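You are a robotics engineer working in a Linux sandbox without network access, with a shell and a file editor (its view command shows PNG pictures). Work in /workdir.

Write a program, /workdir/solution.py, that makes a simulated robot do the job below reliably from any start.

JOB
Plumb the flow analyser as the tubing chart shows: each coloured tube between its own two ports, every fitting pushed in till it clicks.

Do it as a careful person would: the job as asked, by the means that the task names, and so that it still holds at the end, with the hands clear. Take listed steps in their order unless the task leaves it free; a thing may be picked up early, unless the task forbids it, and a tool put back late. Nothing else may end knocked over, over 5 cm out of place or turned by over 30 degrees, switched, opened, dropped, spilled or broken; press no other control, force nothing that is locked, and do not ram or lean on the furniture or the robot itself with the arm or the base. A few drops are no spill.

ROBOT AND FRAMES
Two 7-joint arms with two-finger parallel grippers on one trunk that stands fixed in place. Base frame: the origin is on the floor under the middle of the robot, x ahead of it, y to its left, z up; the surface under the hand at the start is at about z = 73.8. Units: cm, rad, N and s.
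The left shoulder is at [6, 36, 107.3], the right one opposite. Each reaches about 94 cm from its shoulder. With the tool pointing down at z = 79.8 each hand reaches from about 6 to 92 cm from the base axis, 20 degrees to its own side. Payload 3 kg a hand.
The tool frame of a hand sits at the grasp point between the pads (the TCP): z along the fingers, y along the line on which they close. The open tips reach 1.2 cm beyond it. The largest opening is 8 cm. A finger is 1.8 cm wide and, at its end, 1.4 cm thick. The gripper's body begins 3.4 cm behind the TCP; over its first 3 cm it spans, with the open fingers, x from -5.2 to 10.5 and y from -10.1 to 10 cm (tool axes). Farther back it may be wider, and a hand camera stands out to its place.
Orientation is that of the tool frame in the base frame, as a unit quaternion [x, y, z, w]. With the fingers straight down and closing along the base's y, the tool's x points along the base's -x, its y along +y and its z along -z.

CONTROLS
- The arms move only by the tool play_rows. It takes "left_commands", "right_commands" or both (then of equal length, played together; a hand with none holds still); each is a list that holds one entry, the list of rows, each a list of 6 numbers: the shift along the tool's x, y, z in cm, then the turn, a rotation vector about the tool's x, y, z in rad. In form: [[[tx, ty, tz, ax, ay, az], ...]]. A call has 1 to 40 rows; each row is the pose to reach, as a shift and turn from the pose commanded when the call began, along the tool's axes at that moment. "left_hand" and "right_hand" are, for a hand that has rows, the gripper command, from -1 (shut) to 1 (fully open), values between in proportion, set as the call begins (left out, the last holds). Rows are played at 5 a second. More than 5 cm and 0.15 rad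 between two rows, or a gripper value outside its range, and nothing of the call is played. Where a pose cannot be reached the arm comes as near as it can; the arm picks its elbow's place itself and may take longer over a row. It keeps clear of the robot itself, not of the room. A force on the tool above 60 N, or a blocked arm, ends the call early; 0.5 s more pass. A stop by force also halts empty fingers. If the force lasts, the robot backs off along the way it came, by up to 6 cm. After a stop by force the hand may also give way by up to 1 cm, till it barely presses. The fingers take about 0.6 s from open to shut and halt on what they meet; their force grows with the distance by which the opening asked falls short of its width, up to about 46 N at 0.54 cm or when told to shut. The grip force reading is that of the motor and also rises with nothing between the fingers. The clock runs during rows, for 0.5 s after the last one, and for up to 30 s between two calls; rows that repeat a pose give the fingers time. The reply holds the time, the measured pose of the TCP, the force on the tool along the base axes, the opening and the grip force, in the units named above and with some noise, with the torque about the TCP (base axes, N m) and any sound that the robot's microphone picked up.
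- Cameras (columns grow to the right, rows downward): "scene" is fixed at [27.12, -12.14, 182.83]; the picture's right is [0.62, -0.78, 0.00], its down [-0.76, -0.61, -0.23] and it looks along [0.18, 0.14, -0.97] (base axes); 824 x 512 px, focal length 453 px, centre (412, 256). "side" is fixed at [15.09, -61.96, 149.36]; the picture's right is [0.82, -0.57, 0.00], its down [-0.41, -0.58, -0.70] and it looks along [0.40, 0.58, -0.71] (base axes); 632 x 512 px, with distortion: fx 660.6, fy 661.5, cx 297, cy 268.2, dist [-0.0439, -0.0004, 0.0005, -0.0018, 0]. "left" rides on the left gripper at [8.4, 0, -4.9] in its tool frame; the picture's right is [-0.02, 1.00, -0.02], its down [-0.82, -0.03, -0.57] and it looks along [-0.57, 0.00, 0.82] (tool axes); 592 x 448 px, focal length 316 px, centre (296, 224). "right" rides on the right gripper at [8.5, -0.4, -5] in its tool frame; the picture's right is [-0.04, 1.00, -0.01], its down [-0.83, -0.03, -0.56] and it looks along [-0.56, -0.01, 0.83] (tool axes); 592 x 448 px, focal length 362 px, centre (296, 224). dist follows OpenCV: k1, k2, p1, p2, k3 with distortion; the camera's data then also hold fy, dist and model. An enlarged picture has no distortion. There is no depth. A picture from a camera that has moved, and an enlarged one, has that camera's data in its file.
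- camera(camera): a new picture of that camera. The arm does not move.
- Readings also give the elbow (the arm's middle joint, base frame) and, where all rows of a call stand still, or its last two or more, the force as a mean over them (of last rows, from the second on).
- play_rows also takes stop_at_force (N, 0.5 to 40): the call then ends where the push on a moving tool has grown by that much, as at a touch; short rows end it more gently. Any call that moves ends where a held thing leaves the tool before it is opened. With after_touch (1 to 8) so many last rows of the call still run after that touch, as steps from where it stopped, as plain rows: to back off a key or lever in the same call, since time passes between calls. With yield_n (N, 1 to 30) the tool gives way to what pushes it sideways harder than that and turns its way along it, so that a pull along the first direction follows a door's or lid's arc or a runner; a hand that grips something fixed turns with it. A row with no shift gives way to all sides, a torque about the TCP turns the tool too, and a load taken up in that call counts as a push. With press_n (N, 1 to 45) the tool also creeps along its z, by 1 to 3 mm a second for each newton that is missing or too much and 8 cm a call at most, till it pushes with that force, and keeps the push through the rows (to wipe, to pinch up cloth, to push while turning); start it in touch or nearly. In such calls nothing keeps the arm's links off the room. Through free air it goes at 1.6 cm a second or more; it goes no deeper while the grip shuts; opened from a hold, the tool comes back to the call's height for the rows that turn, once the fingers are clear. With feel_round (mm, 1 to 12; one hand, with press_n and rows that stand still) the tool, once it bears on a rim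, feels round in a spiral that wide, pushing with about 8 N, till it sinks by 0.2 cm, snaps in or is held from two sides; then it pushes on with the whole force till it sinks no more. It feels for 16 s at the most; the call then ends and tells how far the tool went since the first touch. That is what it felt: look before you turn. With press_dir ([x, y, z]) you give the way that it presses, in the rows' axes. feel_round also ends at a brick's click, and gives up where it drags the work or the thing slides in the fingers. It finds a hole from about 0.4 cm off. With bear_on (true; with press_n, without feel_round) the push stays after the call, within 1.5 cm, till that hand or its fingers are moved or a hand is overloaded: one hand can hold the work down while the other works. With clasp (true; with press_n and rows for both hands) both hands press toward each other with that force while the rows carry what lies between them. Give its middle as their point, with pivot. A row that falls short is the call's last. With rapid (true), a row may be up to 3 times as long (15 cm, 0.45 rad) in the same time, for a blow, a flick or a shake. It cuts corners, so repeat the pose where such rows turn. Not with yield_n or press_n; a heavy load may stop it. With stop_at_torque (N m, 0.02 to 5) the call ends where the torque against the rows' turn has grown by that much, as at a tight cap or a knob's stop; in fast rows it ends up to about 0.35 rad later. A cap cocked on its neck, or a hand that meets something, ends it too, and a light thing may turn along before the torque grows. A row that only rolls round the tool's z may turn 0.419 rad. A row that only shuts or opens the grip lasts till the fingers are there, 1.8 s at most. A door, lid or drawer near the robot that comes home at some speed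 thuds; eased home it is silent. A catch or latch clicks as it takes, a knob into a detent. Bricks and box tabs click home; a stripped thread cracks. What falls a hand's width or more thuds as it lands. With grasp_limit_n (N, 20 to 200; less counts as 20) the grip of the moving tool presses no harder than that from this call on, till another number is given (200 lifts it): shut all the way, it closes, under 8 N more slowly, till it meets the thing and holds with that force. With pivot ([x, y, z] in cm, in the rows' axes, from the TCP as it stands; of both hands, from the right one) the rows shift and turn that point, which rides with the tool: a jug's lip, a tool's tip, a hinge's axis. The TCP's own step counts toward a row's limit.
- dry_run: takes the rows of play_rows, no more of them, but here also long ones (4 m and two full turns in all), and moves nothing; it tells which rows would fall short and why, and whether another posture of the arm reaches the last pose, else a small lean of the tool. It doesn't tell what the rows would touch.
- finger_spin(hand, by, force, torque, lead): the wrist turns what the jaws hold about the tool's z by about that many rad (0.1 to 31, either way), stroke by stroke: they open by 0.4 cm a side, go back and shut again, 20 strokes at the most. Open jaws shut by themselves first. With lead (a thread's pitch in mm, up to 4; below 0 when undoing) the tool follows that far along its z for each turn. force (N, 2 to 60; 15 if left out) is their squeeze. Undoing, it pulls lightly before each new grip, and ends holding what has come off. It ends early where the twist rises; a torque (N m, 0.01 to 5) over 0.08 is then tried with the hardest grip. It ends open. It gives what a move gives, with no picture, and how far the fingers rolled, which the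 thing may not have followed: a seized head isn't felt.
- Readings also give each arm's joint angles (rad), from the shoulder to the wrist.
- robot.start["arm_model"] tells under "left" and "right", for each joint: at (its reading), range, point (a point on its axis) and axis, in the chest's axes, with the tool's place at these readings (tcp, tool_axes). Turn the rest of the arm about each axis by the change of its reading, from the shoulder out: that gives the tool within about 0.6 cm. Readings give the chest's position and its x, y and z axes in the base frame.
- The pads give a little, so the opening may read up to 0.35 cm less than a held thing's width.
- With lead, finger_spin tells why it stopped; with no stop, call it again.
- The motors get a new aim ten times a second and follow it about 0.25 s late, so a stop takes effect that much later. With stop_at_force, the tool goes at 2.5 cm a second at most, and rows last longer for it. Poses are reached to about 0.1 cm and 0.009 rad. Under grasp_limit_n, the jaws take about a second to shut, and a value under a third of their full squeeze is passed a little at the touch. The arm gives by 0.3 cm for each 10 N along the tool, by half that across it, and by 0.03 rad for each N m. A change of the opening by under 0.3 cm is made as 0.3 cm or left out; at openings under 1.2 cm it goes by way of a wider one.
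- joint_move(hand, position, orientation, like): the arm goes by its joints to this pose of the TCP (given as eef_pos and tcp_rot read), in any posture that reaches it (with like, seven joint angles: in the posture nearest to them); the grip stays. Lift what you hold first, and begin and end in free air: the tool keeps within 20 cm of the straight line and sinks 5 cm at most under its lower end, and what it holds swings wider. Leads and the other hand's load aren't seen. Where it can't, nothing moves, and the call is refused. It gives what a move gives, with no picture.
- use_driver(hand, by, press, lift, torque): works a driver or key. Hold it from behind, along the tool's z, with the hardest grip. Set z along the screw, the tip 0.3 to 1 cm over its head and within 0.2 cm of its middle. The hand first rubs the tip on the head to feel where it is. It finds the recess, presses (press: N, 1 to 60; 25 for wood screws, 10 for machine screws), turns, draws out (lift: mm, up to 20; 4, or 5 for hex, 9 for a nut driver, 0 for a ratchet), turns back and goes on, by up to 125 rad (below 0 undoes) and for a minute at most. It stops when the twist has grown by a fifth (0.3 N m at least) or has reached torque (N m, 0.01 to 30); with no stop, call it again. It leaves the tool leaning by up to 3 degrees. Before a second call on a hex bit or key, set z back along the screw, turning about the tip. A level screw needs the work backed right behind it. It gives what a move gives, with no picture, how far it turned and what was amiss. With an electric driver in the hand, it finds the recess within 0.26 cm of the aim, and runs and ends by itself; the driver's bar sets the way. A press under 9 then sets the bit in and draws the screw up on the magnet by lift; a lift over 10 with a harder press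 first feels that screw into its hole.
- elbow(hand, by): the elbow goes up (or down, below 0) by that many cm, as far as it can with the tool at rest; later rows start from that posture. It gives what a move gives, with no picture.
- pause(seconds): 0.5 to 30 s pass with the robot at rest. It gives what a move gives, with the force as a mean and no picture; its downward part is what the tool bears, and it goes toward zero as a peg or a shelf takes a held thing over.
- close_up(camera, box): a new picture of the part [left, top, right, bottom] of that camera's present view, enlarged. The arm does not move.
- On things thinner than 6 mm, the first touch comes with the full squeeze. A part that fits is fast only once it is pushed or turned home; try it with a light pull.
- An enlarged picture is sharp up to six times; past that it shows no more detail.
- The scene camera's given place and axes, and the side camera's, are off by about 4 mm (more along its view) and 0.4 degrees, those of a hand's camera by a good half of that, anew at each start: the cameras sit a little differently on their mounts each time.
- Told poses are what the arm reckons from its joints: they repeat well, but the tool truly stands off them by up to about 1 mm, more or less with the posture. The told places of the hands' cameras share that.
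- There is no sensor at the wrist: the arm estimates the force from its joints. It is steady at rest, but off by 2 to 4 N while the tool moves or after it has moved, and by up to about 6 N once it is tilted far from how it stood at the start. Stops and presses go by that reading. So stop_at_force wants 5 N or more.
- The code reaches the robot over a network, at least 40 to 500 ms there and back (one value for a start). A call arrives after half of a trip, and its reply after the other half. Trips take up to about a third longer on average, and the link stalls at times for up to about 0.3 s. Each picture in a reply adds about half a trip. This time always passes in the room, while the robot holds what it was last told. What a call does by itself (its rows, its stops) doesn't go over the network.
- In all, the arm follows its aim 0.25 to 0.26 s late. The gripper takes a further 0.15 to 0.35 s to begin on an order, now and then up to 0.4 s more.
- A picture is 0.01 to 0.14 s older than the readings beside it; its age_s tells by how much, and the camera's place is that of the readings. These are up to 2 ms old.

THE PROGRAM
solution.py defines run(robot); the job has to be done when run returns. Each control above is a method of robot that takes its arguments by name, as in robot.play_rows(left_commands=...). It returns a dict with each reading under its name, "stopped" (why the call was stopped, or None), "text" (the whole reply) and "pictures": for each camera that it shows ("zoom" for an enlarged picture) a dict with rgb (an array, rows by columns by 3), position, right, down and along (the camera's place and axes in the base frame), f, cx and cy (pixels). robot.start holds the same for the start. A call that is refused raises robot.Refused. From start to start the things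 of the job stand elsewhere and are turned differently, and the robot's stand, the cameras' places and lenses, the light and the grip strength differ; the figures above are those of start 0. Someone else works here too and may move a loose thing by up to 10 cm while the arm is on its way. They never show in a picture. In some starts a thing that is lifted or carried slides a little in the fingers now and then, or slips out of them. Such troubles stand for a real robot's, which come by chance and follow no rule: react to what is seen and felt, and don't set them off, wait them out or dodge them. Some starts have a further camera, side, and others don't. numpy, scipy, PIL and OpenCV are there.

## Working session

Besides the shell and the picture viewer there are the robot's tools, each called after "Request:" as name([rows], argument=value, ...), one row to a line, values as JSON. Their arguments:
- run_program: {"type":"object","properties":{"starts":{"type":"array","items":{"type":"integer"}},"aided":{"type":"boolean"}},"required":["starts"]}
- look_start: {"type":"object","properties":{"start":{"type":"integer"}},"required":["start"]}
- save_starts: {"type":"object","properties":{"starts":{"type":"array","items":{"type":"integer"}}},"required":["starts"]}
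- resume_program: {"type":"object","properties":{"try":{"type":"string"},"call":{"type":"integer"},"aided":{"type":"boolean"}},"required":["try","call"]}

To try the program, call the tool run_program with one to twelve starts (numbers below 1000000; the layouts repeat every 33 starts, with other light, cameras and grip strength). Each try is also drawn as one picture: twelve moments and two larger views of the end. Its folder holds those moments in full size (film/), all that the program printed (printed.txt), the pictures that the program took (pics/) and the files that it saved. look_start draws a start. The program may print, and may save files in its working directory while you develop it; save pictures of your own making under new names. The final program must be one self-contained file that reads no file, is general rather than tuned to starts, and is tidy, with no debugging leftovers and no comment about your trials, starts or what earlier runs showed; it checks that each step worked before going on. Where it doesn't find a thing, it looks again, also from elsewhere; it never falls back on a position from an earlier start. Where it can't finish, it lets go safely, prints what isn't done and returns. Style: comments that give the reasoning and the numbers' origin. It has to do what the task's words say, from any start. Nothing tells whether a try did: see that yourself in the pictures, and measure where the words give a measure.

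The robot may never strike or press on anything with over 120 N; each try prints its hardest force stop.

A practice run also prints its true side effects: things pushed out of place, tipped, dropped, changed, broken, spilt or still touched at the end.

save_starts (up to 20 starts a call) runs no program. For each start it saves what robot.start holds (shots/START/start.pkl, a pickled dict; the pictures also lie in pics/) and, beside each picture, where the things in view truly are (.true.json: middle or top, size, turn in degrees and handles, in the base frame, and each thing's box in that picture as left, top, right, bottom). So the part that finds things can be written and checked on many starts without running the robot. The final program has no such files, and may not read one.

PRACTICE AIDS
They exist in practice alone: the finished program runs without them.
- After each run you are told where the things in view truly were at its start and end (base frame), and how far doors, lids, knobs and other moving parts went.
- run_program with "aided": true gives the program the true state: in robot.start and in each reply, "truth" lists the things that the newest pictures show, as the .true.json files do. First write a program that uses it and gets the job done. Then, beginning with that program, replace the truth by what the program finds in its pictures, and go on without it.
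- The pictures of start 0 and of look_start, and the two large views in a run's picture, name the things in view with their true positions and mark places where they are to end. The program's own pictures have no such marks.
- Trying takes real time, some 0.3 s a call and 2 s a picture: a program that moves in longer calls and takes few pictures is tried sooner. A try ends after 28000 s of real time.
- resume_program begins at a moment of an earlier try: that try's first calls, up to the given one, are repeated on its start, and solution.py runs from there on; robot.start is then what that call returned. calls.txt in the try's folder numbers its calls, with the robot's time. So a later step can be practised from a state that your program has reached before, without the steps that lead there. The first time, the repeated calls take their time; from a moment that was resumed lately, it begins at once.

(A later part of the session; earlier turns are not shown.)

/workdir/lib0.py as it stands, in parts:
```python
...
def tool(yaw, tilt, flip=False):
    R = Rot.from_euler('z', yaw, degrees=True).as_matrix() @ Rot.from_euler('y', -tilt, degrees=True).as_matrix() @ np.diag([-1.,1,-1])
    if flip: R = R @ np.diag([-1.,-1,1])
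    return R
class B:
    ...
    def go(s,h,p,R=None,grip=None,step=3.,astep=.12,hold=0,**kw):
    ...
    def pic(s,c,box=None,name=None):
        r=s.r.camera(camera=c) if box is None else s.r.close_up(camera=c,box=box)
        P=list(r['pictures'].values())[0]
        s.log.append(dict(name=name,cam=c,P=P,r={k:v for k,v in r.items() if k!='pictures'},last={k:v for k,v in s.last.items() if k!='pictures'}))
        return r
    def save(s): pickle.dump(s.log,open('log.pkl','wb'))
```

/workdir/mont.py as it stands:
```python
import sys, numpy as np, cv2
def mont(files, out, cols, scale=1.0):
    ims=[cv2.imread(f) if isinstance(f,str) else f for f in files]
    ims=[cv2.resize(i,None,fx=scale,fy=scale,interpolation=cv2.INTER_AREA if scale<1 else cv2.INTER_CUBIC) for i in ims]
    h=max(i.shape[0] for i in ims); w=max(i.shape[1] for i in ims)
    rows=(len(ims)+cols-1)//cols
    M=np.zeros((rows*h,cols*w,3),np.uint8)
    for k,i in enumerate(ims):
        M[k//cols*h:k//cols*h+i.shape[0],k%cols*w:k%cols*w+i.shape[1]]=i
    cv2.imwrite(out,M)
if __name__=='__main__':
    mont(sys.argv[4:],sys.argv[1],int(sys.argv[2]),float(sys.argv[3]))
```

```bash
cd /workdir; ls -R runs/002_start0 | head -70; cat runs/002_start0/calls.txt | cut -c1-200; cd runs/002_start0/pics; python3 /workdir/mont.py /workdir/my/a.png 3 1 $(ls *.png | grep -v ^000 | head -6); python3 /workdir/mont.py /workdir/my/b.png 3 1 $(ls *.png | grep -v ^000 | tail -n +7)
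```

```text
runs/002_start0:
calls.txt
film
film.png
log.pkl
pics
printed.txt
solution.py

runs/002_start0/film:
00_0s.png
01_0s.png
02_5s.png
03_5s.png
04_5s.png
05_5s.png
06_11s.png
07_11s.png
08_11s.png
09_11s.png
10_16s.png
11_16s.png

runs/002_start0/pics:
000_left.json
000_left.png
000_right.json
000_right.png
000_scene.json
000_scene.png
000_side.json
000_side.png
001_zoom.json
001_zoom.png
003_right.json
003_right.png
004_zoom.json
004_zoom.png
007_left.json
007_left.png
008_zoom.json
008_zoom.png
009_side.json
009_side.png
011_left.json
011_left.png
012_zoom.json
012_zoom.png
016_left.json
016_left.png
018_left.json
018_left.png
019_right.json
019_right.png
1 0.1 s close_up
2 2.3 s play_rows
3 2.4 s camera
4 2.5 s close_up
5 5.1 s play_rows
6 5.2 s camera
7 5.3 s close_up
8 5.4 s camera
9 7.0 s play_rows
10 7.1 s camera
11 7.2 s close_up
12 10.8 s play_rows
13 12.1 s play_rows
14 12.2 s camera
15 15.6 s play_rows
16 15.7 s camera
17 15.8 s camera
```

View /workdir/my/a.png

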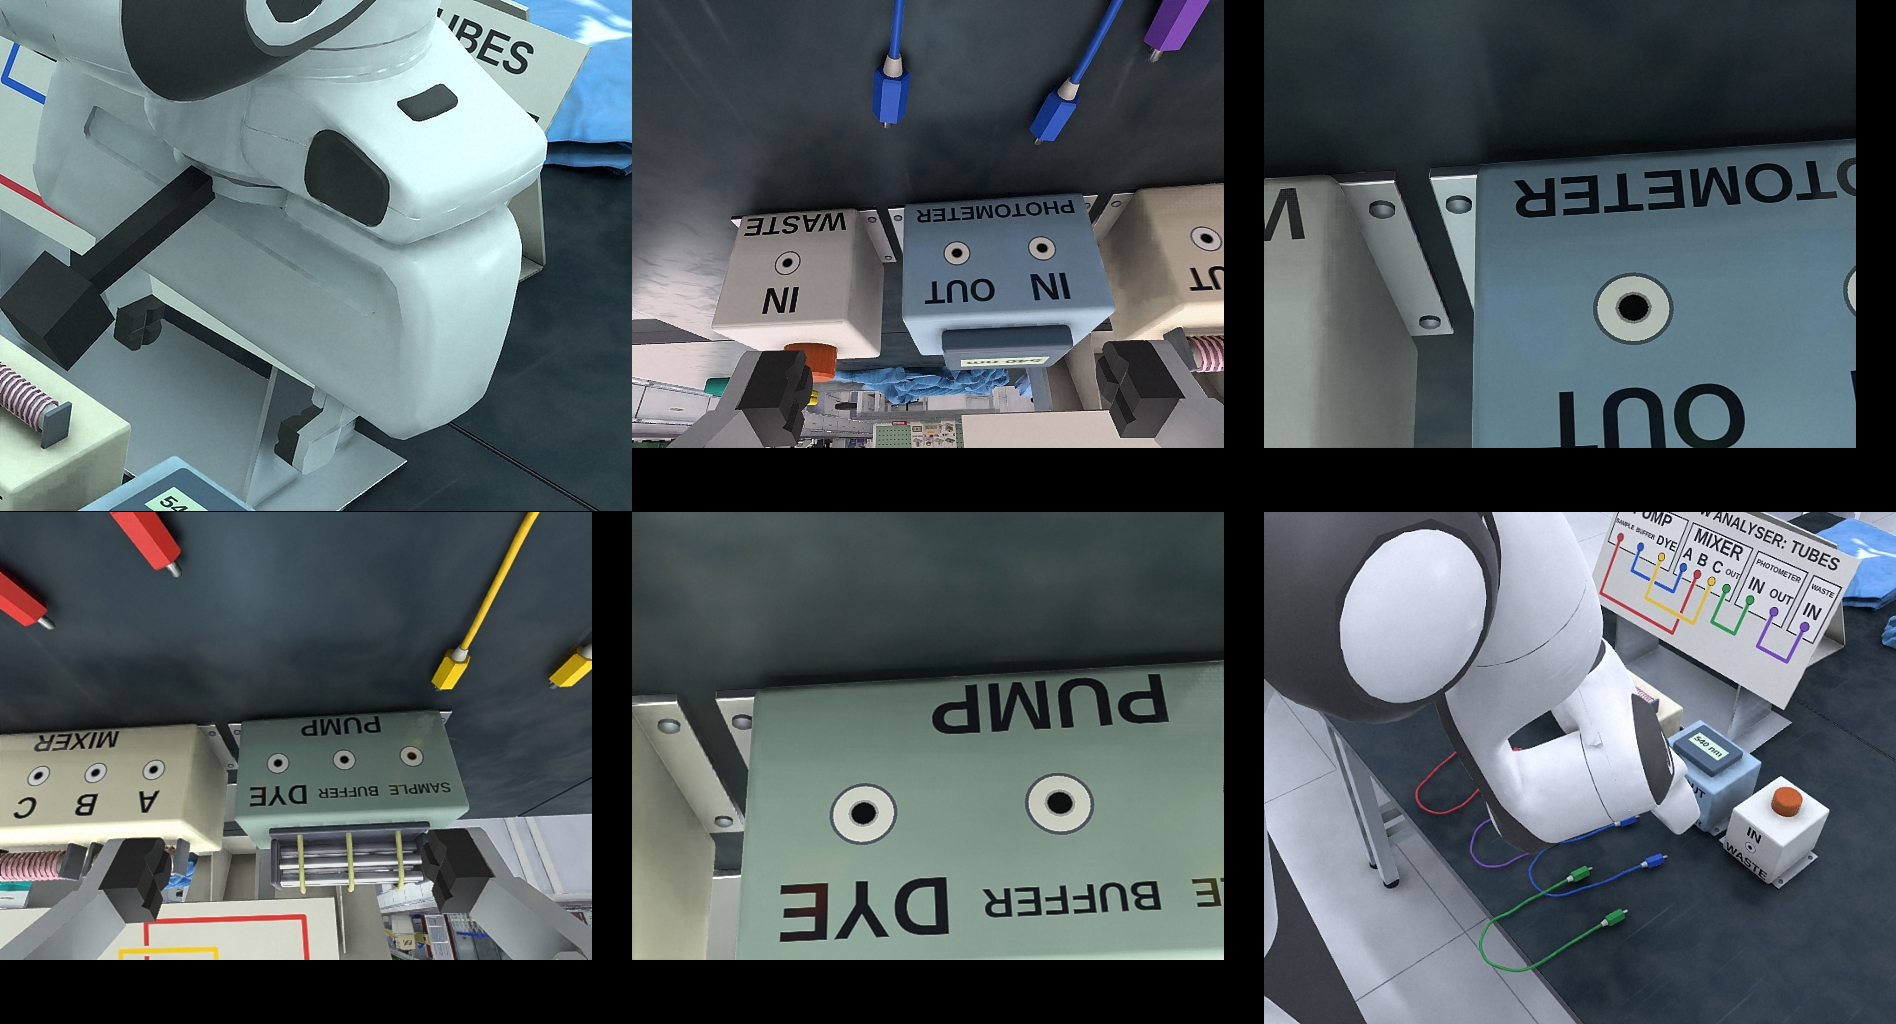

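View /workdir/my/b.png

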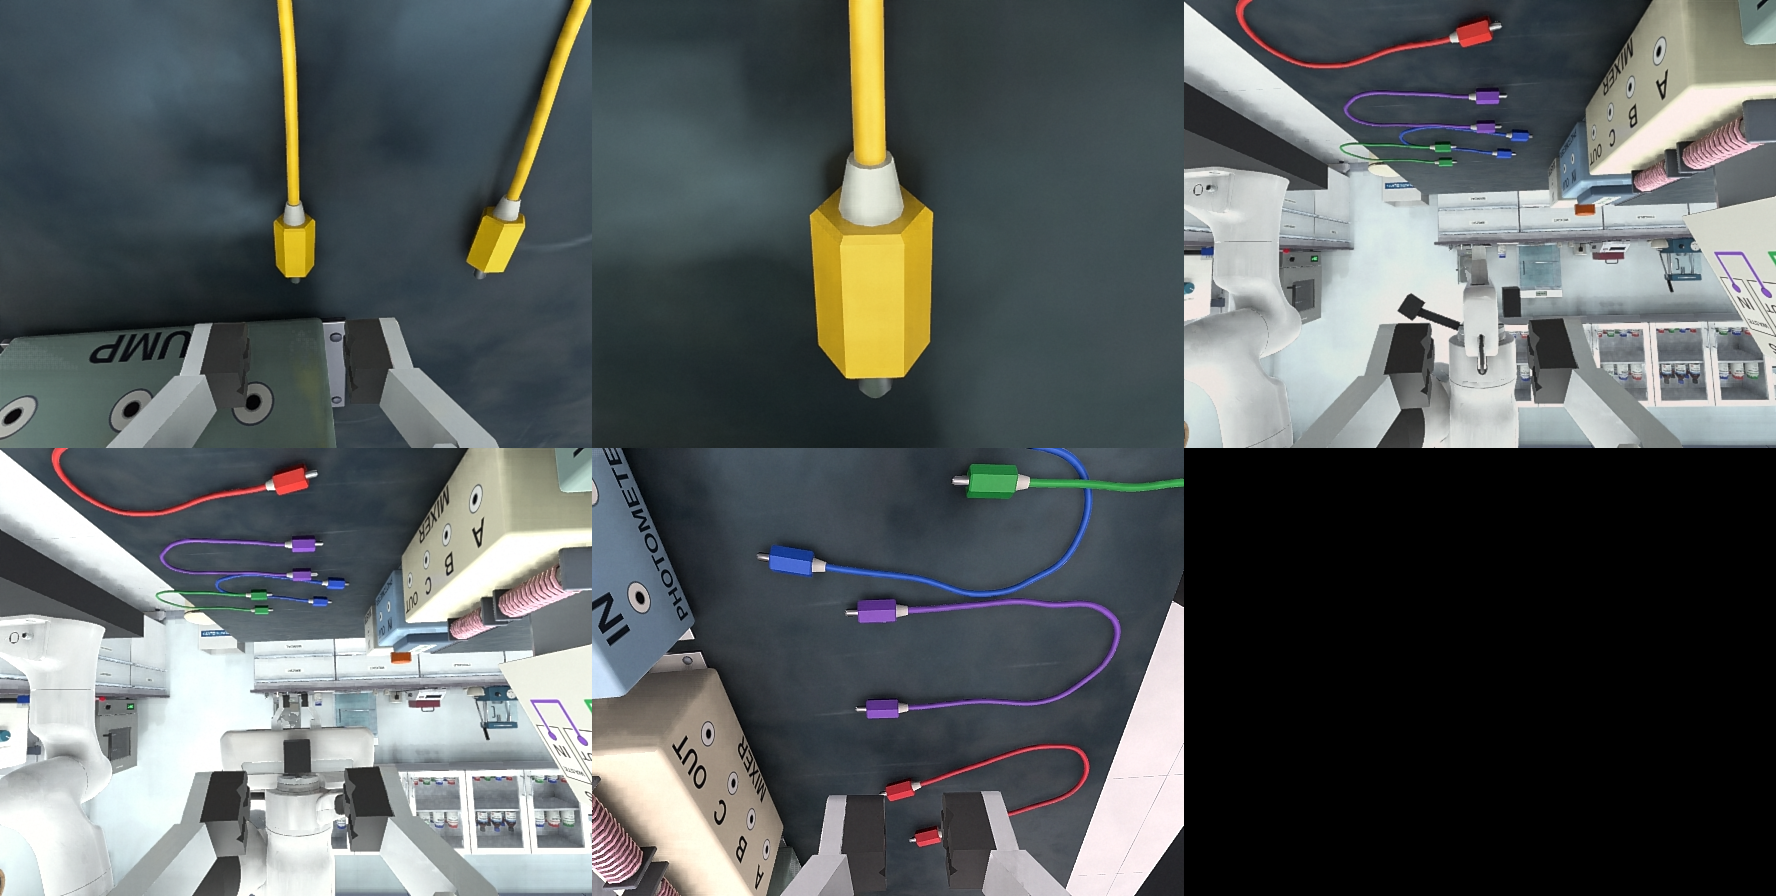

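```bash
cd /workdir; cat > geo.py <<'E'
import numpy as np, json, cv2
def load(f):
    P=json.load(open(f+'.json')); P={k:(np.array(v) if isinstance(v,list) else v) for k,v in P.items()}
    P['rgb']=cv2.imread(f+'.png')[:,:,::-1].copy(); return P
def ray(P,u,v):
    d=P['along']+P['right']*(u-P['cx'])/P['f']+P['down']*(v-P['cy'])/P['f']; return P['position'],d/np.linalg.norm(d)
def tri(rs):
    A=sum(np.eye(3)-np.outer(d,d) for o,d in rs); b=sum((np.eye(3)-np.outer(d,d))@o for o,d in rs); return np.linalg.solve(A,b)
def hit(r,n,c):
    o,d=r; n=np.array(n,float); return o+d*(c-o@n)/(d@n)
E
python3 - <<'E'
from geo import *
np.set_printoptions(precision=2,suppress=True)
A=load('runs/002_start0/pics/003_right'); S=load('runs/002_start0/pics/000_right')
for n,a,s in [('waste',(155,262),(289,194)),('pout',(324,252),(387,186)),('pin',(410,247),(435,182)),('mout',(573,238),(526,175))]:
    print(n,tri([ray(A,*a),ray(S,*s)]))
L=load('runs/002_start0/pics/007_left'); S=load('runs/002_start0/pics/000_left')
for n,a,s in [('sample',(411,244),(331,201)),('buf',(344,247),(296,204)),('dye',(277,251),(261,207)),('A',(153,257),(194,211)),('B',(95,260),(163,213)),('C',(38,263),(131,216))]:
    print(n,tri([ray(L,*a),ray(S,*s)]))
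p=tri([ray(L,344,247),ray(S,296,204)])
print('pump top',hit(ray(L,350,302),[1,0,0],p[0]),'bottom',hit(ray(L,340,202),[1,0,0],p[0]))
print('ring',hit(ray(L,333,247),[1,0,0],p[0]),hit(ray(L,355.5,247),[1,0,0],p[0]))
print('waste top',hit(ray(A,145,322),[1,0,0],72.5),'bottom',hit(ray(A,160,210),[1,0,0],72.5))
print('phot top',hit(ray(A,370,310),[1,0,0],72),'bottom',hit(ray(A,360,199),[1,0,0],72))
E
cat lib0.py > solution.py; cat >> solution.py <<'E'
def run(robot):
    b=B(robot)
    b.go('left',[55,10,95],tool(-90,55))
    b.go('right',[55,-12,87],tool(0,0),grip=1.6)
    b.pic('left',[196,180,396,330]);
    b.go('right',[55,-12,88],tool(90,0),grip=3)
    b.pic('left',[196,150,396,300]);
    b.go('right',[55,-12,89],tool(35,0),grip=8)
    b.pic('left',[236,170,356,260]);
    b.pic('right',[80,330,240,448])
    b.go('right',[55,-12,89],tool(0,-80),grip=3)
    b.pic('left',[236,170,356,260]);
    b.save()
E
```

```text
waste [ 69.61 -30.22  78.46]
pout [ 68.99 -19.03  78.48]
pin [ 68.7  -13.61  78.48]
mout [68.25 -3.61 78.48]
sample [66.32 30.5  78.39]
buf [66.67 25.54 78.32]
dye [66.99 20.49 78.34]
A [67.35 10.87 78.37]
B [67.52  6.36 78.39]
C [67.96  1.58 78.29]
pump top [66.67 25.49 82.51] bottom [66.67 25.61 74.24]
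ring [66.67 24.69 78.3 ] [66.67 26.37 78.36]
waste top [ 72.5  -31.42  81.59] bottom [ 72.5  -31.98  72.37]
phot top [ 72.   -16.07  81.41] bottom [ 72.   -15.7   72.37]
```

Request:
run_program(starts=[0], aided=true)

```text
start 0: the program ran to its end; ended at 16 s after 10 calls; force stops 0; side effects: none; picture: runs/003_start0/film.png
truly, at the start (base frame, cm): red analyser tube middle [44.0, 8.5, 74.1]; red tube fitting middle [52.4, 16.0, 74.5], turned -70.0 degrees; red tube fitting middle [55.2, 8.1, 74.5], turned -70.0 degrees; blue analyser tube middle [50.4, -16.1, 74.1]; blue tube fitting middle [61.5, -14.1, 74.5], turned -102.0 degrees; blue tube fitting middle [59.8, -22.3, 74.5], turned -102.0 degrees; yellow analyser tube middle [51.3, 36.9, 74.1]; yellow tube fitting middle [61.7, 41.0, 74.5], turned -91.0 degrees; yellow tube fitting middle [61.7, 32.6, 74.5], turned -91.0 degrees; green analyser tube middle [39.1, -21.6, 74.1]; green tube fitting middle [49.7, -18.0, 74.6], turned -93.0 degrees; green tube fitting middle [49.3, -26.4, 74.5], turned -93.0 degrees; purple analyser tube middle [46.0, -6.3, 74.1]; purple tube fitting middle [56.5, -2.1, 74.5], turned -90.0 degrees; purple tube fitting middle [56.4, -10.5, 74.5], turned -90.0 degrees
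truly, at the end (base frame, cm): red analyser tube middle [44.0, 8.5, 74.1]; red tube fitting middle [52.4, 16.0, 74.5], turned -70.0 degrees; red tube fitting middle [55.2, 8.1, 74.5], turned -70.0 degrees; blue analyser tube middle [50.4, -16.1, 74.1]; blue tube fitting middle [61.5, -14.1, 74.5], turned -102.0 degrees; blue tube fitting middle [59.8, -22.3, 74.5], turned -102.0 degrees; yellow analyser tube middle [51.3, 36.9, 74.1]; yellow tube fitting middle [61.7, 41.0, 74.5], turned -91.0 degrees; yellow tube fitting middle [61.7, 32.6, 74.5], turned -91.0 degrees; green analyser tube middle [39.1, -21.6, 74.1]; green tube fitting middle [49.7, -18.0, 74.6], turned -93.0 degrees; green tube fitting middle [49.3, -26.4, 74.5], turned -93.0 degrees; purple analyser tube middle [46.0, -6.3, 74.1]; purple tube fitting middle [56.5, -2.1, 74.5], turned -90.0 degrees; purple tube fitting middle [56.4, -10.5, 74.5], turned -90.0 degrees; tubing chart middle [90.6, 4.1, 90.9], turned -84.0 degrees
left t 3.6 at [54.97  9.95 95.  ] err [-0.03 -0.05  0.  ] [-0.003  0.001 -0.001] F [-4.2, -1.2, 0.1] op 8.0 0.0
right t 6.2 at [ 55.   -12.    86.99] err [ 0.    0.   -0.01] [-0.004  0.002 -0.004] F [-1.4, 0.9, -0.3] op 1.62 0.1
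right t 9.6 at [ 54.98 -11.98  87.98] err [-0.02  0.02 -0.02] [-0.001  0.001  0.003] F [-2.0, -0.3, -0.7] op 3.02 0.1
right t 12.0 at [ 54.99 -12.    88.98] err [-0.01  0.   -0.02] [0.004 0.001 0.003] F [-2.1, -0.7, -0.8] op 8.0 0.0
right t 15.4 at [ 55.04 -12.01  89.03] err [ 0.04 -0.01  0.03] [0.    0.002 0.   ] F [-1.8, -2.2, -1.2] op 2.98 0.0
```

```bash
cd /workdir/runs/003_start0/pics; python3 /workdir/mont.py /workdir/my/a.png 3 1 $(ls *.png | grep -v ^000 | head -6); ls
```

```text
000_left.json
000_left.png
000_right.json
000_right.png
000_scene.json
000_scene.png
000_side.json
000_side.png
004_zoom.json
004_zoom.png
006_zoom.json
006_zoom.png
009_zoom.json
009_zoom.png
010_zoom.json
010_zoom.png
012_zoom.json
012_zoom.png
```

View /workdir/my/a.png

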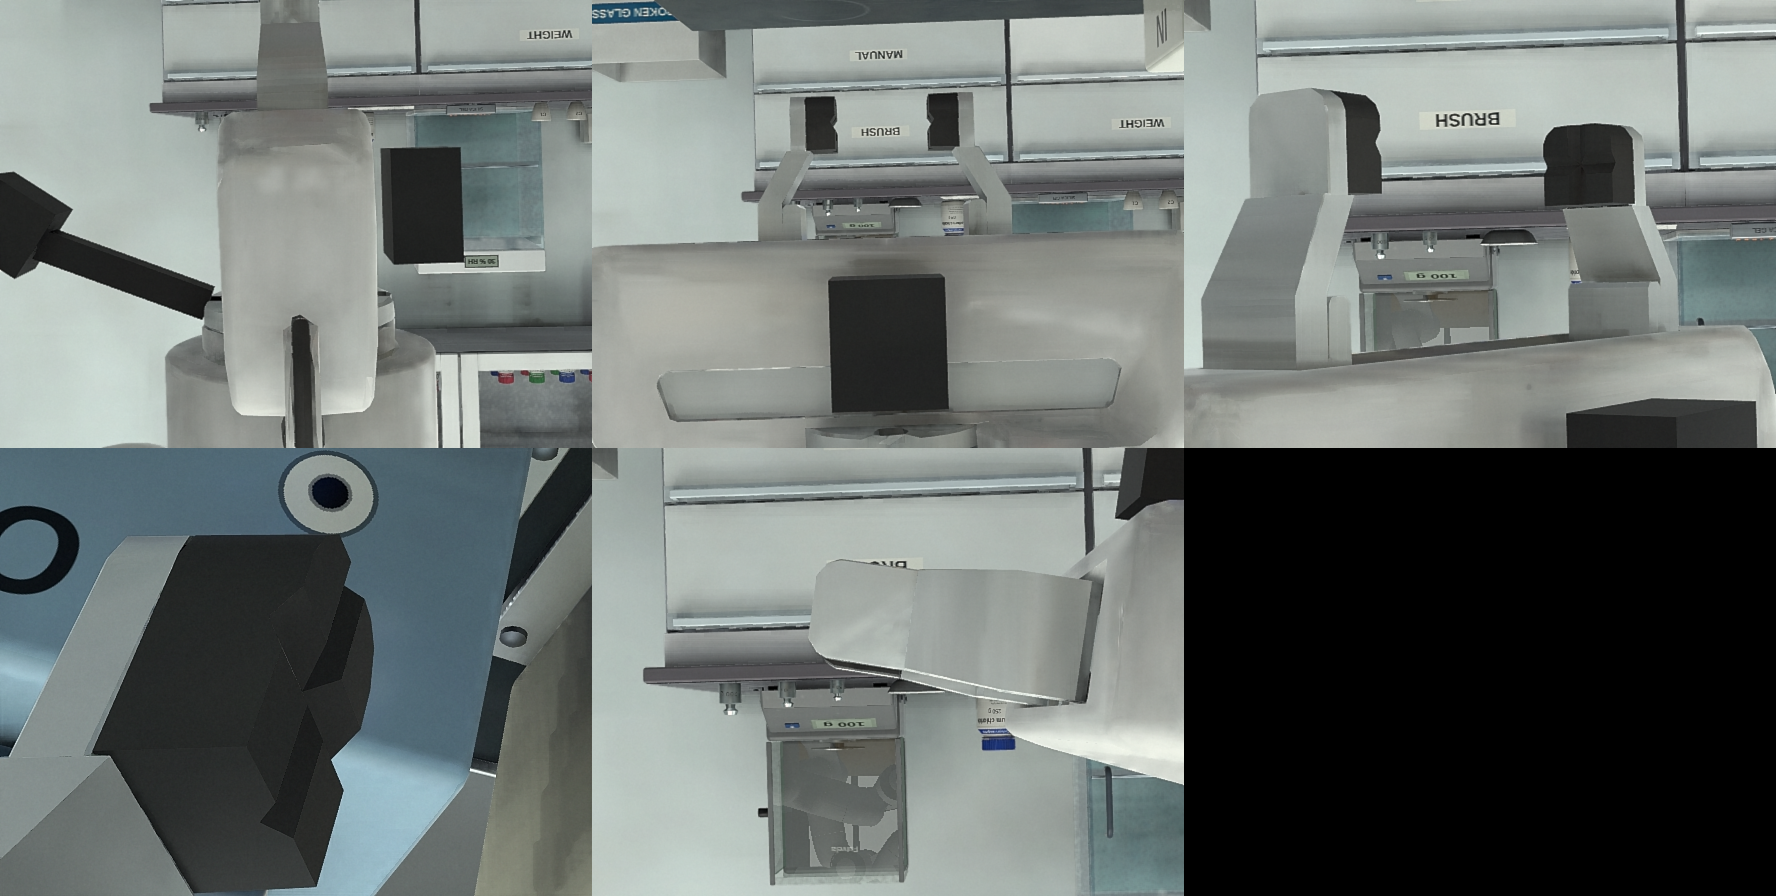

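```bash
cd /workdir; python3 - <<'E'
from geo import *
np.set_printoptions(precision=2,suppress=True)
A=load('runs/003_start0/pics/004_zoom'); T=np.array([55,-12,87])
for n,uv,y in [('block front low',(461,149),-10.3),('block back low',(390,149),-10.3),('block top',(463,262),-10.3),('body front low',(372,112),-2),('body back low',(222,112),-2),('body front mid',(377,250),-3),('body back mid',(218,250),-3),('finger f',(328,108),-9),('finger b',(257,108),-9),('cam low',(14,172),-11),('cam',(72,208),-11),('cam',(17,278),-11),('flange',(436,345),-12),('flange',(166,350),-12)]:
    print(n,hit(ray(A,*uv),[0,1,0],y)-T)
A=load('runs/003_start0/pics/006_zoom'); T=np.array([55,-12,88])
for n,uv,y in [('tip out',(198,98),-11.1),('tip in',(243,98),-11.1),('pad top',(245,152),-11.1),('fing out',(198,148),-11.1),('knee',(166,198),-11),('root',(166,238),-11),('tip out',(381,93),-11.1),('tip in',(337,94),-11.1),('knee',(417,195),-11),('block',(237,280),-6.8),('block',(353,278),-6.8)]:
    print(n,hit(ray(A,*uv),[0,1,0],y)-T)
A=load('runs/002_start0/pics/019_right')
print('green')
for uv in [(361,33),(377,33),(426,34),(438,35)]: print(hit(ray(A,*uv),[0,0,1],74.5))
print('purple')
for uv in [(254,164),(267,163),(304,162),(316,162)]: print(hit(ray(A,*uv),[0,0,1],74.5))
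A=load('runs/002_start0/pics/003_right')
print('waste top',hit(ray(A,145,322),[1,0,0],69.6),'bottom',hit(ray(A,160,210),[1,0,0],69.6))
print('phot top',hit(ray(A,370,310),[1,0,0],68.9),'bottom',hit(ray(A,360,199),[1,0,0],68.9))
print('mix top',hit(ray(A,570,303),[1,0,0],68.25),'bottom',hit(ray(A,570,186),[1,0,0],68.25))
E
```

```text
block front low [5.14 1.7  4.41]
block back low [2.93 1.7  4.35]
block top [5.11 1.7  7.93]
body front low [ 1.68 10.    3.38]
body back low [-1.65 10.    3.29]
body front mid [1.8  9.   6.57]
body back mid [-1.9   9.    6.47]
finger f [0.99 3.   3.07]
finger b [-1.12  3.    3.01]
cam low [-8.96  1.    4.77]
cam [-7.15  1.    5.97]
cam [-8.96  1.    8.14]
flange [ 4.45  0.   10.87]
flange [-4.43  0.   10.78]
tip out [-3.    0.9  -1.25]
tip in [-1.56  0.9  -1.22]
pad top [-1.54  0.9   0.51]
fing out [-3.04  0.9   0.34]
knee [-4.09  1.    1.91]
root [-4.12  1.    3.18]
tip out [ 2.85  0.9  -1.26]
tip in [ 1.44  0.9  -1.27]
knee [3.9  1.   2.03]
block [-1.65  5.2   4.34]
block [1.52 5.2  4.37]
green
[ 51.69 -18.18  74.5 ]
[ 50.8  -18.15  74.5 ]
[ 48.07 -17.99  74.5 ]
[ 47.39 -17.92  74.5 ]
purple
[ 58.41 -10.6   74.5 ]
[ 57.53 -10.64  74.5 ]
[ 55.04 -10.6   74.5 ]
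[ 54.24 -10.57  74.5 ]
waste top [ 69.6  -30.11  82.45] bottom [ 69.6  -30.6   74.33]
phot top [ 68.9  -16.63  82.38] bottom [ 68.9  -16.31  74.51]
mix top [68.25 -5.57 82.56] bottom [68.25 -2.29 74.54]
```

```bash
cd /workdir; cat >> lib0.py <<'E'
def truth(r,col):
    t=r['truth']
    t=t['things'] if isinstance(t,dict) else t
    return [x for x in t if x['name'].startswith(col) and 'fitting' in x['name']]
def show(r,col):
    print([(x['centre'],x['yaw'],x['tilt']) for x in truth(r,col)])
def extra(r):
    print('   ',[l for l in r['text'].split('\n') if not l.startswith(('left','right','chest','t:'))])
E
cat lib0.py > solution.py; cat >> solution.py <<'E'
def run(robot):
    b=B(robot); h='right'
    b.go('left',[45,45,105])
    c=np.array([56.4,-10.5,74.5]); R=tool(0,20); off=np.array([0,0,0.85])
    b.go(h,c-R@off+[0,0,4],R,grip=3)
    b.pic(h)
    b.go(h,c-R@off,R,step=1)
    r=b.go(h,c-R@off,R,grip=0,hold=3); extra(r)
    show(b.pic(h),'purple')
    b.go(h,c-R@off+[0,0,4],R,step=1)
    show(b.pic(h),'purple')
    b.pic(h,[216,270,376,390])
    port=np.array([69.61,-30.22,78.4]); yaw=3.1; n=np.array([np.cos(np.radians(yaw)),np.sin(np.radians(yaw)),0]); R=tool(yaw,20)
    b.go(h,port-n*7-R@off,R,step=1.5)
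    show(b.pic(h),'purple')
    b.go(h,port-n*2.6-R@off,R,step=1)
    show(b.pic(h),'purple')
    b.pic('side',[400,260,560,390])
    for d in np.arange(2.4,0.3,-0.2):
        r=b.go(h,port-n*d-R@off,R,hold=2); extra(r)
        if abs(r[h+'_force'][0])>40: break
    show(b.pic(h),'purple')
    b.pic('side',[400,260,560,390])
    r=b.go(h,port-n*1.2-R@off,R,hold=2); extra(r)
    r=b.go(h,port-n*1.2-R@off,R,grip=2.6,hold=3); extra(r)
    r=b.go(h,port-n*4-R@off+[0,0,6],R); extra(r)
    show(b.pic(h),'purple')
    b.go(h,[55,-25,100],tool(0,-10))
    show(b.pic(h),'purple')
    show(b.pic('side'),'purple')
    b.save()
E
cat > m.sh <<'E'
#!/bin/bash
# m.sh run cols scale [from] [count]
cd /workdir/runs/$1*/pics; python3 /workdir/mont.py /workdir/my/a.png $2 $3 $(ls *.png | grep -v ^000 | tail -n +${4:-1} | head -${5:-12})
E
chmod +x m.sh
```

```text
(no output)
```

Request:
run_program(starts=[0], aided=true)

```text
start 0: the program ran to its end; ended at 35 s after 34 calls; force stops 0; side effects: none; picture: runs/004_start0/film.png
truly, at the start (base frame, cm): red analyser tube middle [44.0, 8.5, 74.1]; red tube fitting middle [52.4, 16.0, 74.5], turned -70.0 degrees; red tube fitting middle [55.2, 8.1, 74.5], turned -70.0 degrees; blue analyser tube middle [50.4, -16.1, 74.1]; blue tube fitting middle [61.5, -14.1, 74.5], turned -102.0 degrees; blue tube fitting middle [59.8, -22.3, 74.5], turned -102.0 degrees; yellow analyser tube middle [51.3, 36.9, 74.1]; yellow tube fitting middle [61.7, 41.0, 74.5], turned -91.0 degrees; yellow tube fitting middle [61.7, 32.6, 74.5], turned -91.0 degrees; green analyser tube middle [39.1, -21.6, 74.1]; green tube fitting middle [49.7, -18.0, 74.6], turned -93.0 degrees; green tube fitting middle [49.3,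 -26.4, 74.5], turned -93.0 degrees; purple analyser tube middle [46.0, -6.3, 74.1]; purple tube fitting middle [56.5, -2.1, 74.5], turned -90.0 degrees; purple tube fitting middle [56.4, -10.5, 74.5], turned -90.0 degrees
truly, at the end (base frame, cm): red analyser tube middle [44.0, 8.5, 74.1]; red tube fitting middle [52.4, 16.0, 74.5], turned -70.0 degrees; red tube fitting middle [55.2, 8.1, 74.5], turned -70.0 degrees; blue analyser tube middle [50.4, -15.9, 74.1]; blue tube fitting middle [61.4, -14.0, 74.5], turned -107.0 degrees; blue tube fitting middle [59.8, -22.3, 74.5], turned -102.0 degrees; yellow analyser tube middle [51.3, 36.9, 74.1]; yellow tube fitting middle [61.7, 41.0, 74.5], turned -91.0 degrees; yellow tube fitting middle [61.7, 32.6, 74.5], turned -91.0 degrees; green analyser tube middle [39.1, -21.6, 74.1]; green tube fitting middle [49.7, -18.0, 74.6], turned -93.0 degrees; green tube fitting middle [49.3, -26.4, 74.5], turned -94.0 degrees; purple analyser tube middle [53.5, -20.6, 74.5]; purple tube fitting middle [55.4, -6.5, 74.5], turned -32.0 degrees; purple tube fitting middle [67.4, -25.4, 74.5], turned -90.0 degrees
62.3  -30.59  79.21] err [-0.03  0.02  0.01] [-0.001  0.001 -0.003] F [0.3, 0.0, -0.7] op 1.48 46.4
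[([56.5, -4.1, 74.5], -27.0, 90), ([62.6, -30.6, 78.2], -87.0, 90)]
right t 15.3 at [ 66.78 -30.36  79.18] err [ 0.06  0.02 -0.02] [-0.001  0.001 -0.003] F [-2.0, 1.1, -0.5] op 1.48 46.4
[([55.7, -6.1, 74.5], -35.0, 90), ([67.0, -30.4, 78.1], -87.0, 90)]
right t 16.6 at [ 66.88 -30.4   79.18] err [-0.04 -0.03 -0.02] [-0.001  0.001 -0.003] F [-1.8, 1.0, 0.1] op 1.48 46.6
    []
right t 17.8 at [ 67.09 -30.39  79.19] err [-0.03 -0.04 -0.01] [-0.001  0.001 -0.003] F [-1.6, 0.9, -0.1] op 1.48 46.0
    []
right t 19.0 at [ 67.34 -30.33  79.2 ] err [0.02 0.01 0.  ] [-0.001  0.001 -0.003] F [-2.1, 1.2, -0.4] op 1.48 45.6
    []
right t 20.1 at [ 67.49 -30.35  79.18] err [-0.03 -0.02 -0.02] [-0.001  0.003 -0.003] F [-5.7, 1.3, 0.7] op 1.48 45.8
    []
right t 21.3 at [ 67.49 -30.34  79.18] err [-0.23 -0.02 -0.02] [-0.001  0.005 -0.003] F [-9.9, 0.3, 2.4] op 1.48 46.4
    []
right t 22.4 at [ 67.49 -30.35  79.19] err [-0.43 -0.04 -0.01] [-0.003  0.009 -0.004] F [-18.3, 0.5, 4.3] op 1.48 45.8
    []
right t 23.6 at [ 67.52 -30.35  79.13] err [-0.6  -0.05 -0.07] [-0.001  0.009 -0.001] F [-21.6, 0.9, 4.1] op 1.48 45.9
    []
right t 24.8 at [ 67.64 -30.35  79.04] err [-0.68 -0.06 -0.16] [-0.003  0.015 -0.004] F [-23.6, -0.2, 2.1] op 1.48 45.8
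    []
right t 25.9 at [ 67.78 -30.33  78.95] err [-0.74 -0.05 -0.25] [-0.005  0.017 -0.004] F [-23.9, -0.2, 0.7] op 1.48 46.2
    []
right t 27.1 at [ 68.19 -30.3   78.92] err [-0.53 -0.03 -0.28] [-0.003  0.013 -0.004] F [-19.0, 0.0, -0.5] op 1.3 46.2
    []
right t 28.3 at [ 68.26 -30.31  78.94] err [-0.66 -0.05 -0.26] [-0.003  0.017 -0.004] F [-22.3, -0.8, -0.5] op 1.3 46.2
    []
[([55.3, -6.5, 74.5], -36.0, 90), ([67.8, -30.3, 77.5], -81.0, 100)]
right t 29.6 at [ 68.14 -30.37  79.22] err [ 0.02 -0.07  0.02] [-0.001  0.001 -0.003] F [-2.0, 0.4, 0.2] op 1.3 46.4
    []
right t 31.4 at [ 68.14 -30.37  79.22] err [ 0.02 -0.07  0.02] [-0.001  0.001 -0.003] F [-2.0, 0.3, 0.4] op 2.6 0.0
    []
right t 32.6 at [ 65.33 -30.46  85.15] err [ 0.   -0.01 -0.05] [ 0.001  0.001 -0.003] F [-0.1, 1.7, -1.5] op 2.6 0.1
    []
[([55.4, -6.5, 74.5], -32.0, 90), ([67.4, -25.4, 74.5], -90.0, 90)]
right t 34.6 at [ 54.96 -25.05  99.98] err [-0.04 -0.05 -0.02] [-0.002 -0.002 -0.002] F [-0.3, -1.4, -1.9] op 2.6 0.1
[([55.4, -6.5, 74.5], -32.0, 90), ([67.4, -25.4, 74.5], -90.0, 90)]
[([55.4, -6.5, 74.5], -32.0, 90), ([67.4, -25.4, 74.5], -90.0, 90)]
```

```bash
cd /workdir; head -12 runs/004*/printed.txt; ./m.sh 004 3 1
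```

```text
left t 2.2 at [ 44.96  45.04 104.92] err [-0.04  0.04 -0.08] [-0.004 -0.    -0.002] F [1.4, -0.6, 1.1] op 8.0 0.0
right t 5.2 at [ 56.13 -10.51  79.28] err [ 0.02 -0.01 -0.02] [-0.003 -0.003  0.004] F [-1.6, 0.1, 0.2] op 2.95 0.1
right t 6.6 at [ 56.1  -10.49  75.58] err [-0.01  0.01  0.28] [-0.005 -0.003  0.003] F [-3.6, -0.5, 6.8] op 2.98 0.5
right t 8.4 at [ 56.2  -10.62  75.58] err [ 0.09 -0.12  0.28] [-0.002 -0.001  0.002] F [-2.3, -1.8, 7.0] op 1.48 46.4
    []
[([56.5, -2.1, 74.5], -90.0, 90), ([56.5, -10.6, 74.5], -90.0, 90)]
right t 9.9 at [ 56.13 -10.54  79.28] err [ 0.02 -0.04 -0.02] [0.002 0.001 0.002] F [-2.6, 2.1, -0.8] op 1.48 46.1
[([56.5, -2.1, 74.5], -90.0, 90), ([56.4, -10.5, 78.2], -90.0, 90)]
right t 13.6 at [ 62.3  -30.59  79.21] err [-0.03  0.02  0.01] [-0.001  0.001 -0.003] F [0.3, 0.0, -0.7] op 1.48 46.4
[([56.5, -4.1, 74.5], -27.0, 90), ([62.6, -30.6, 78.2], -87.0, 90)]
right t 15.3 at [ 66.78 -30.36  79.18] err [ 0.06  0.02 -0.02] [-0.001  0.001 -0.003] F [-2.0, 1.1, -0.5] op 1.48 46.4
[([55.7, -6.1, 74.5], -35.0, 90), ([67.0, -30.4, 78.1], -87.0, 90)]
```

View /workdir/my/a.png

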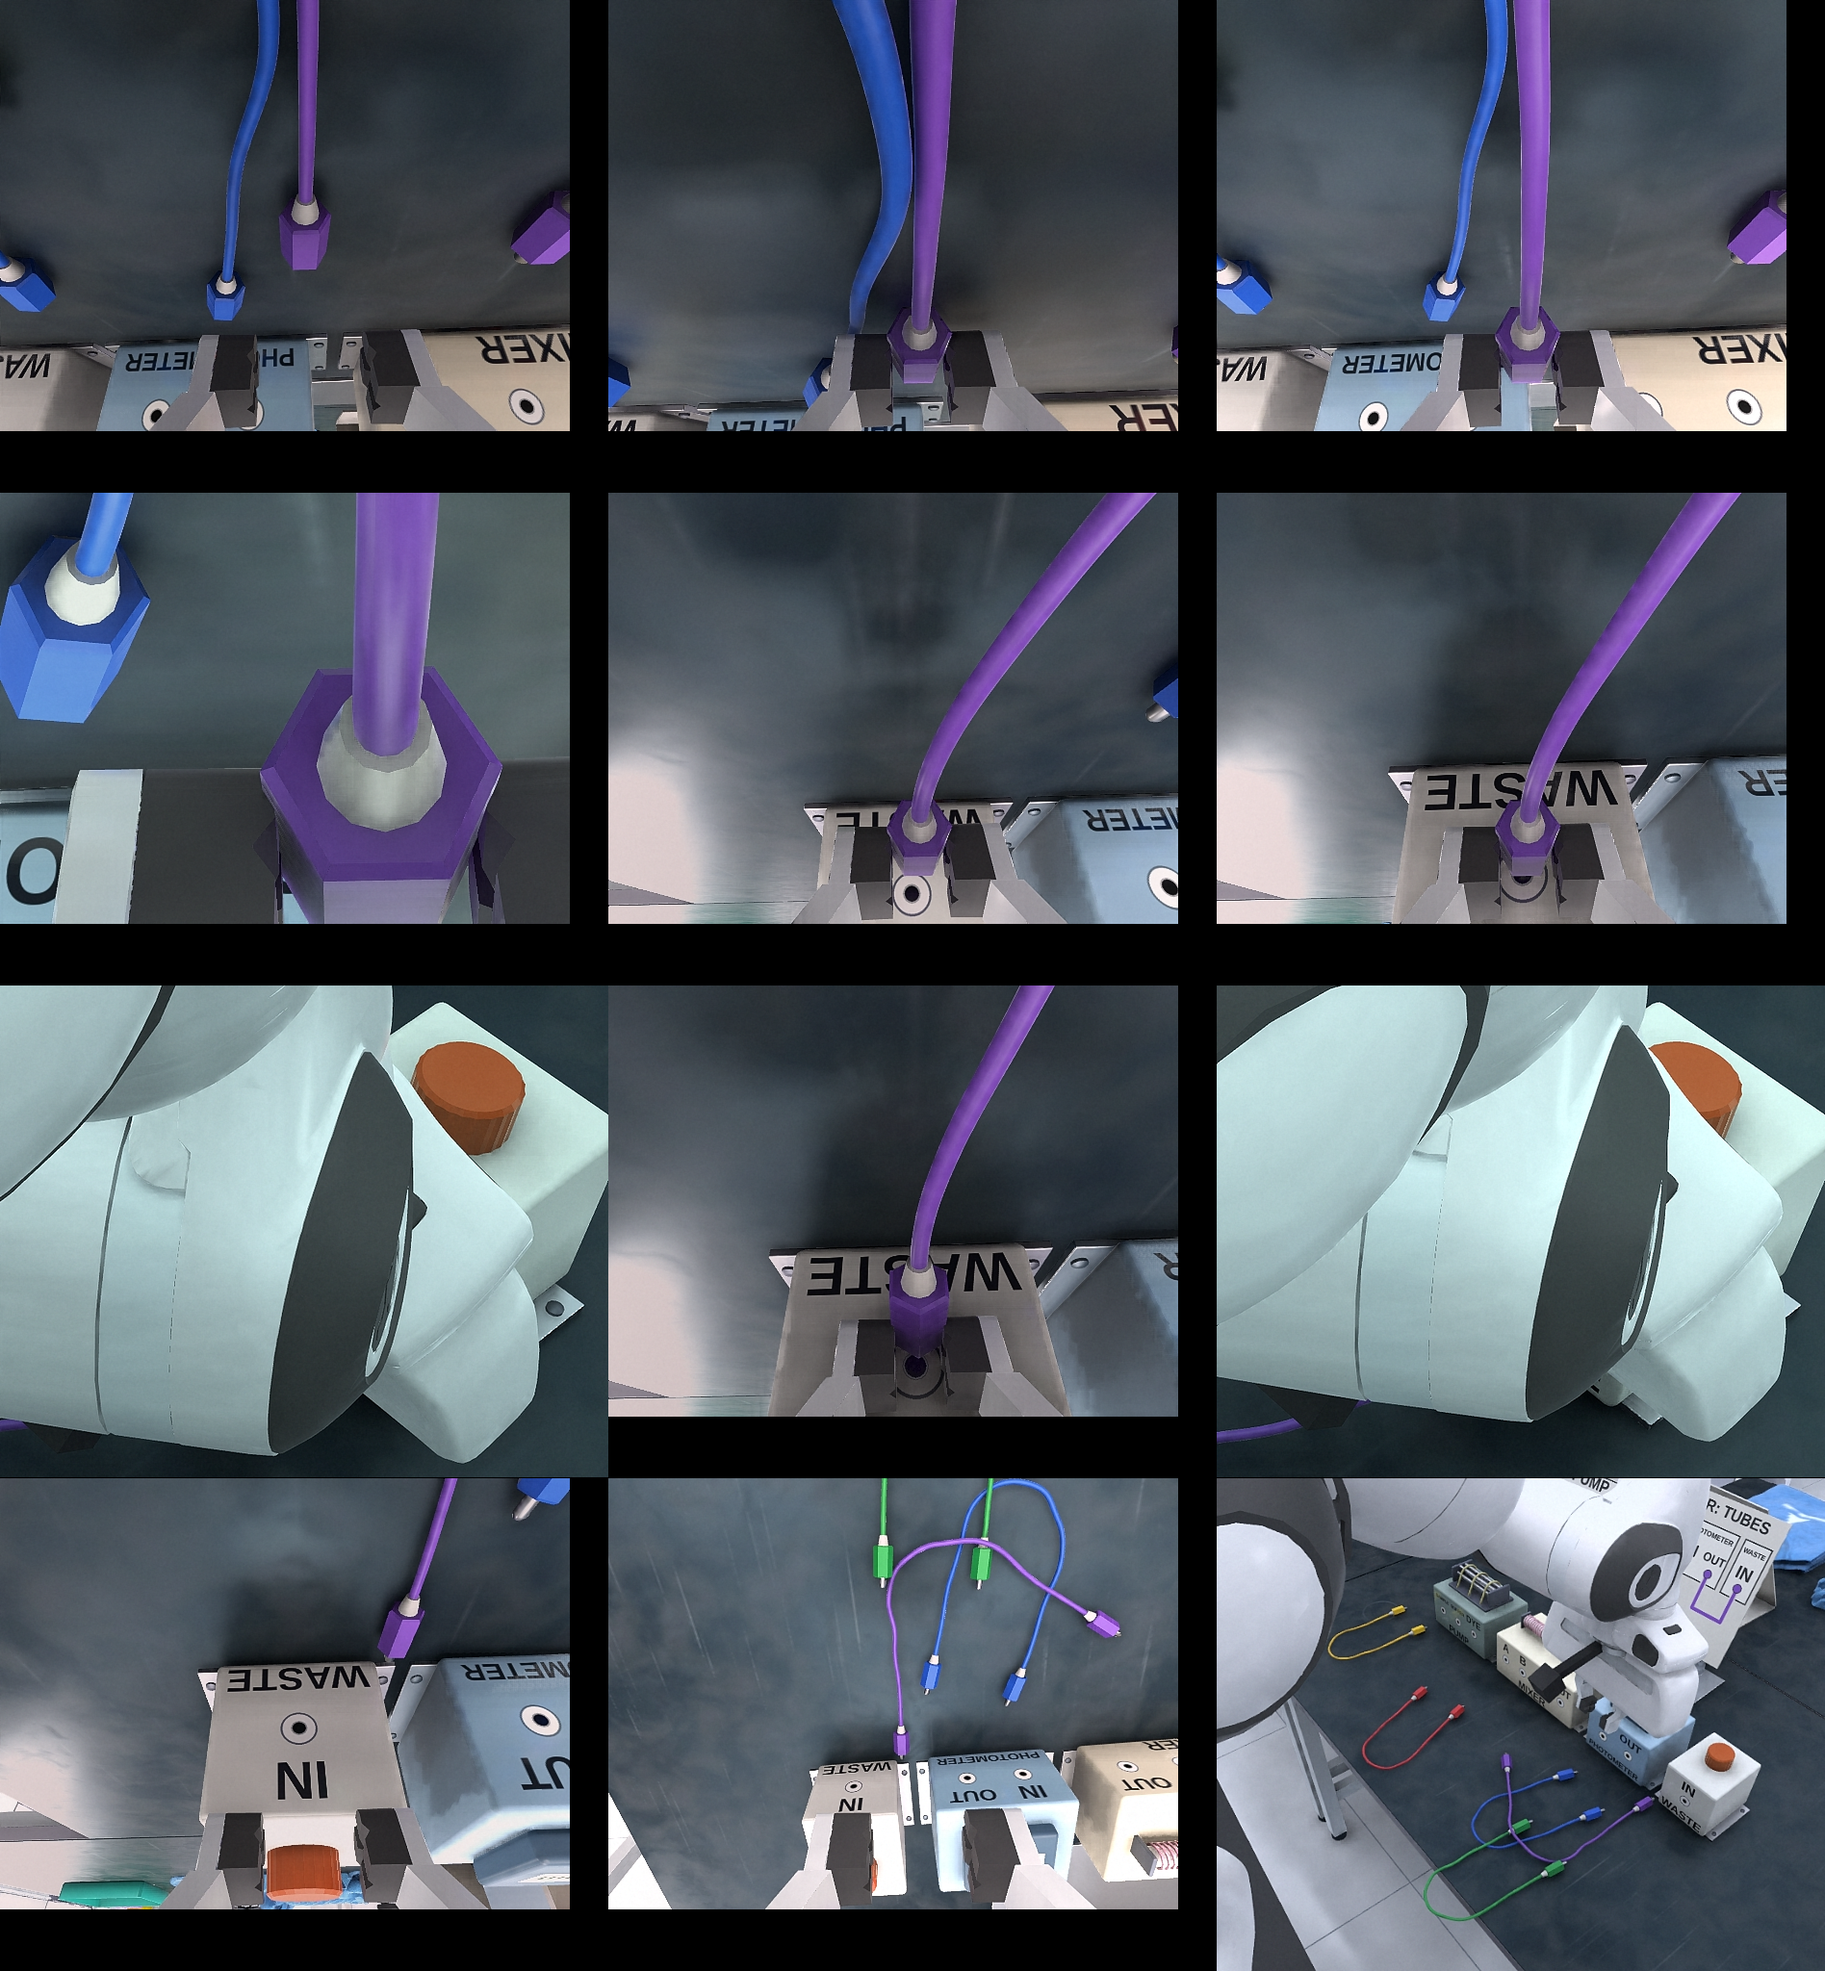

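```bash
cd /workdir; 
cat lib0.py > solution.py; cat >> solution.py <<'E'
def run(robot):
    b=B(robot); h='right'
    b.go('left',[45,45,105])
    c=np.array([59.8,-22.3,74.5]); R=tool(-12,20); off=np.array([0,0,0.7])
    b.go(h,c-R@off+[0,0,4],R,grip=3)
    for dz in (0.4,0.2,0.1,0,-0.1,-0.2,0.05):
        b.go(h,c-R@off+[0,0,dz],R,step=1,hold=2)
    r=b.go(h,c-R@off+[0,0,0.05],R,grip=0,hold=3); extra(r)
    b.go(h,c-R@off+[0,0,4],R,step=1)
    port=np.array([69.61,-30.22,78.4]); yaw=3.1; n=np.array([np.cos(np.radians(yaw)),np.sin(np.radians(yaw)),0]); R=tool(yaw,20)
    b.go(h,port-n*7-R@off,R,step=1.5)
    show(b.pic(h,[216,300,376,448]),'blue')
    b.go(h,port-n*2.6-R@off,R,step=1)
    for d in np.arange(2.2,0.1,-0.15):
        r=b.go(h,port-n*d-R@off,R,hold=2); extra(r)
        if abs(r[h+'_force'][0])>40: break
    show(b.pic(h,[216,300,376,448]),'blue')
    r=b.go(h,port-n*1.2-R@off,R,hold=2); extra(r)
    r=b.go(h,port-n*1.2-R@off,R,grip=2.6,hold=3); extra(r)
    r=b.go(h,port-n*4-R@off+[0,0,6],R); extra(r)
    show(b.pic(h),'blue')
    b.save()
E
```

```text
(no output)
```

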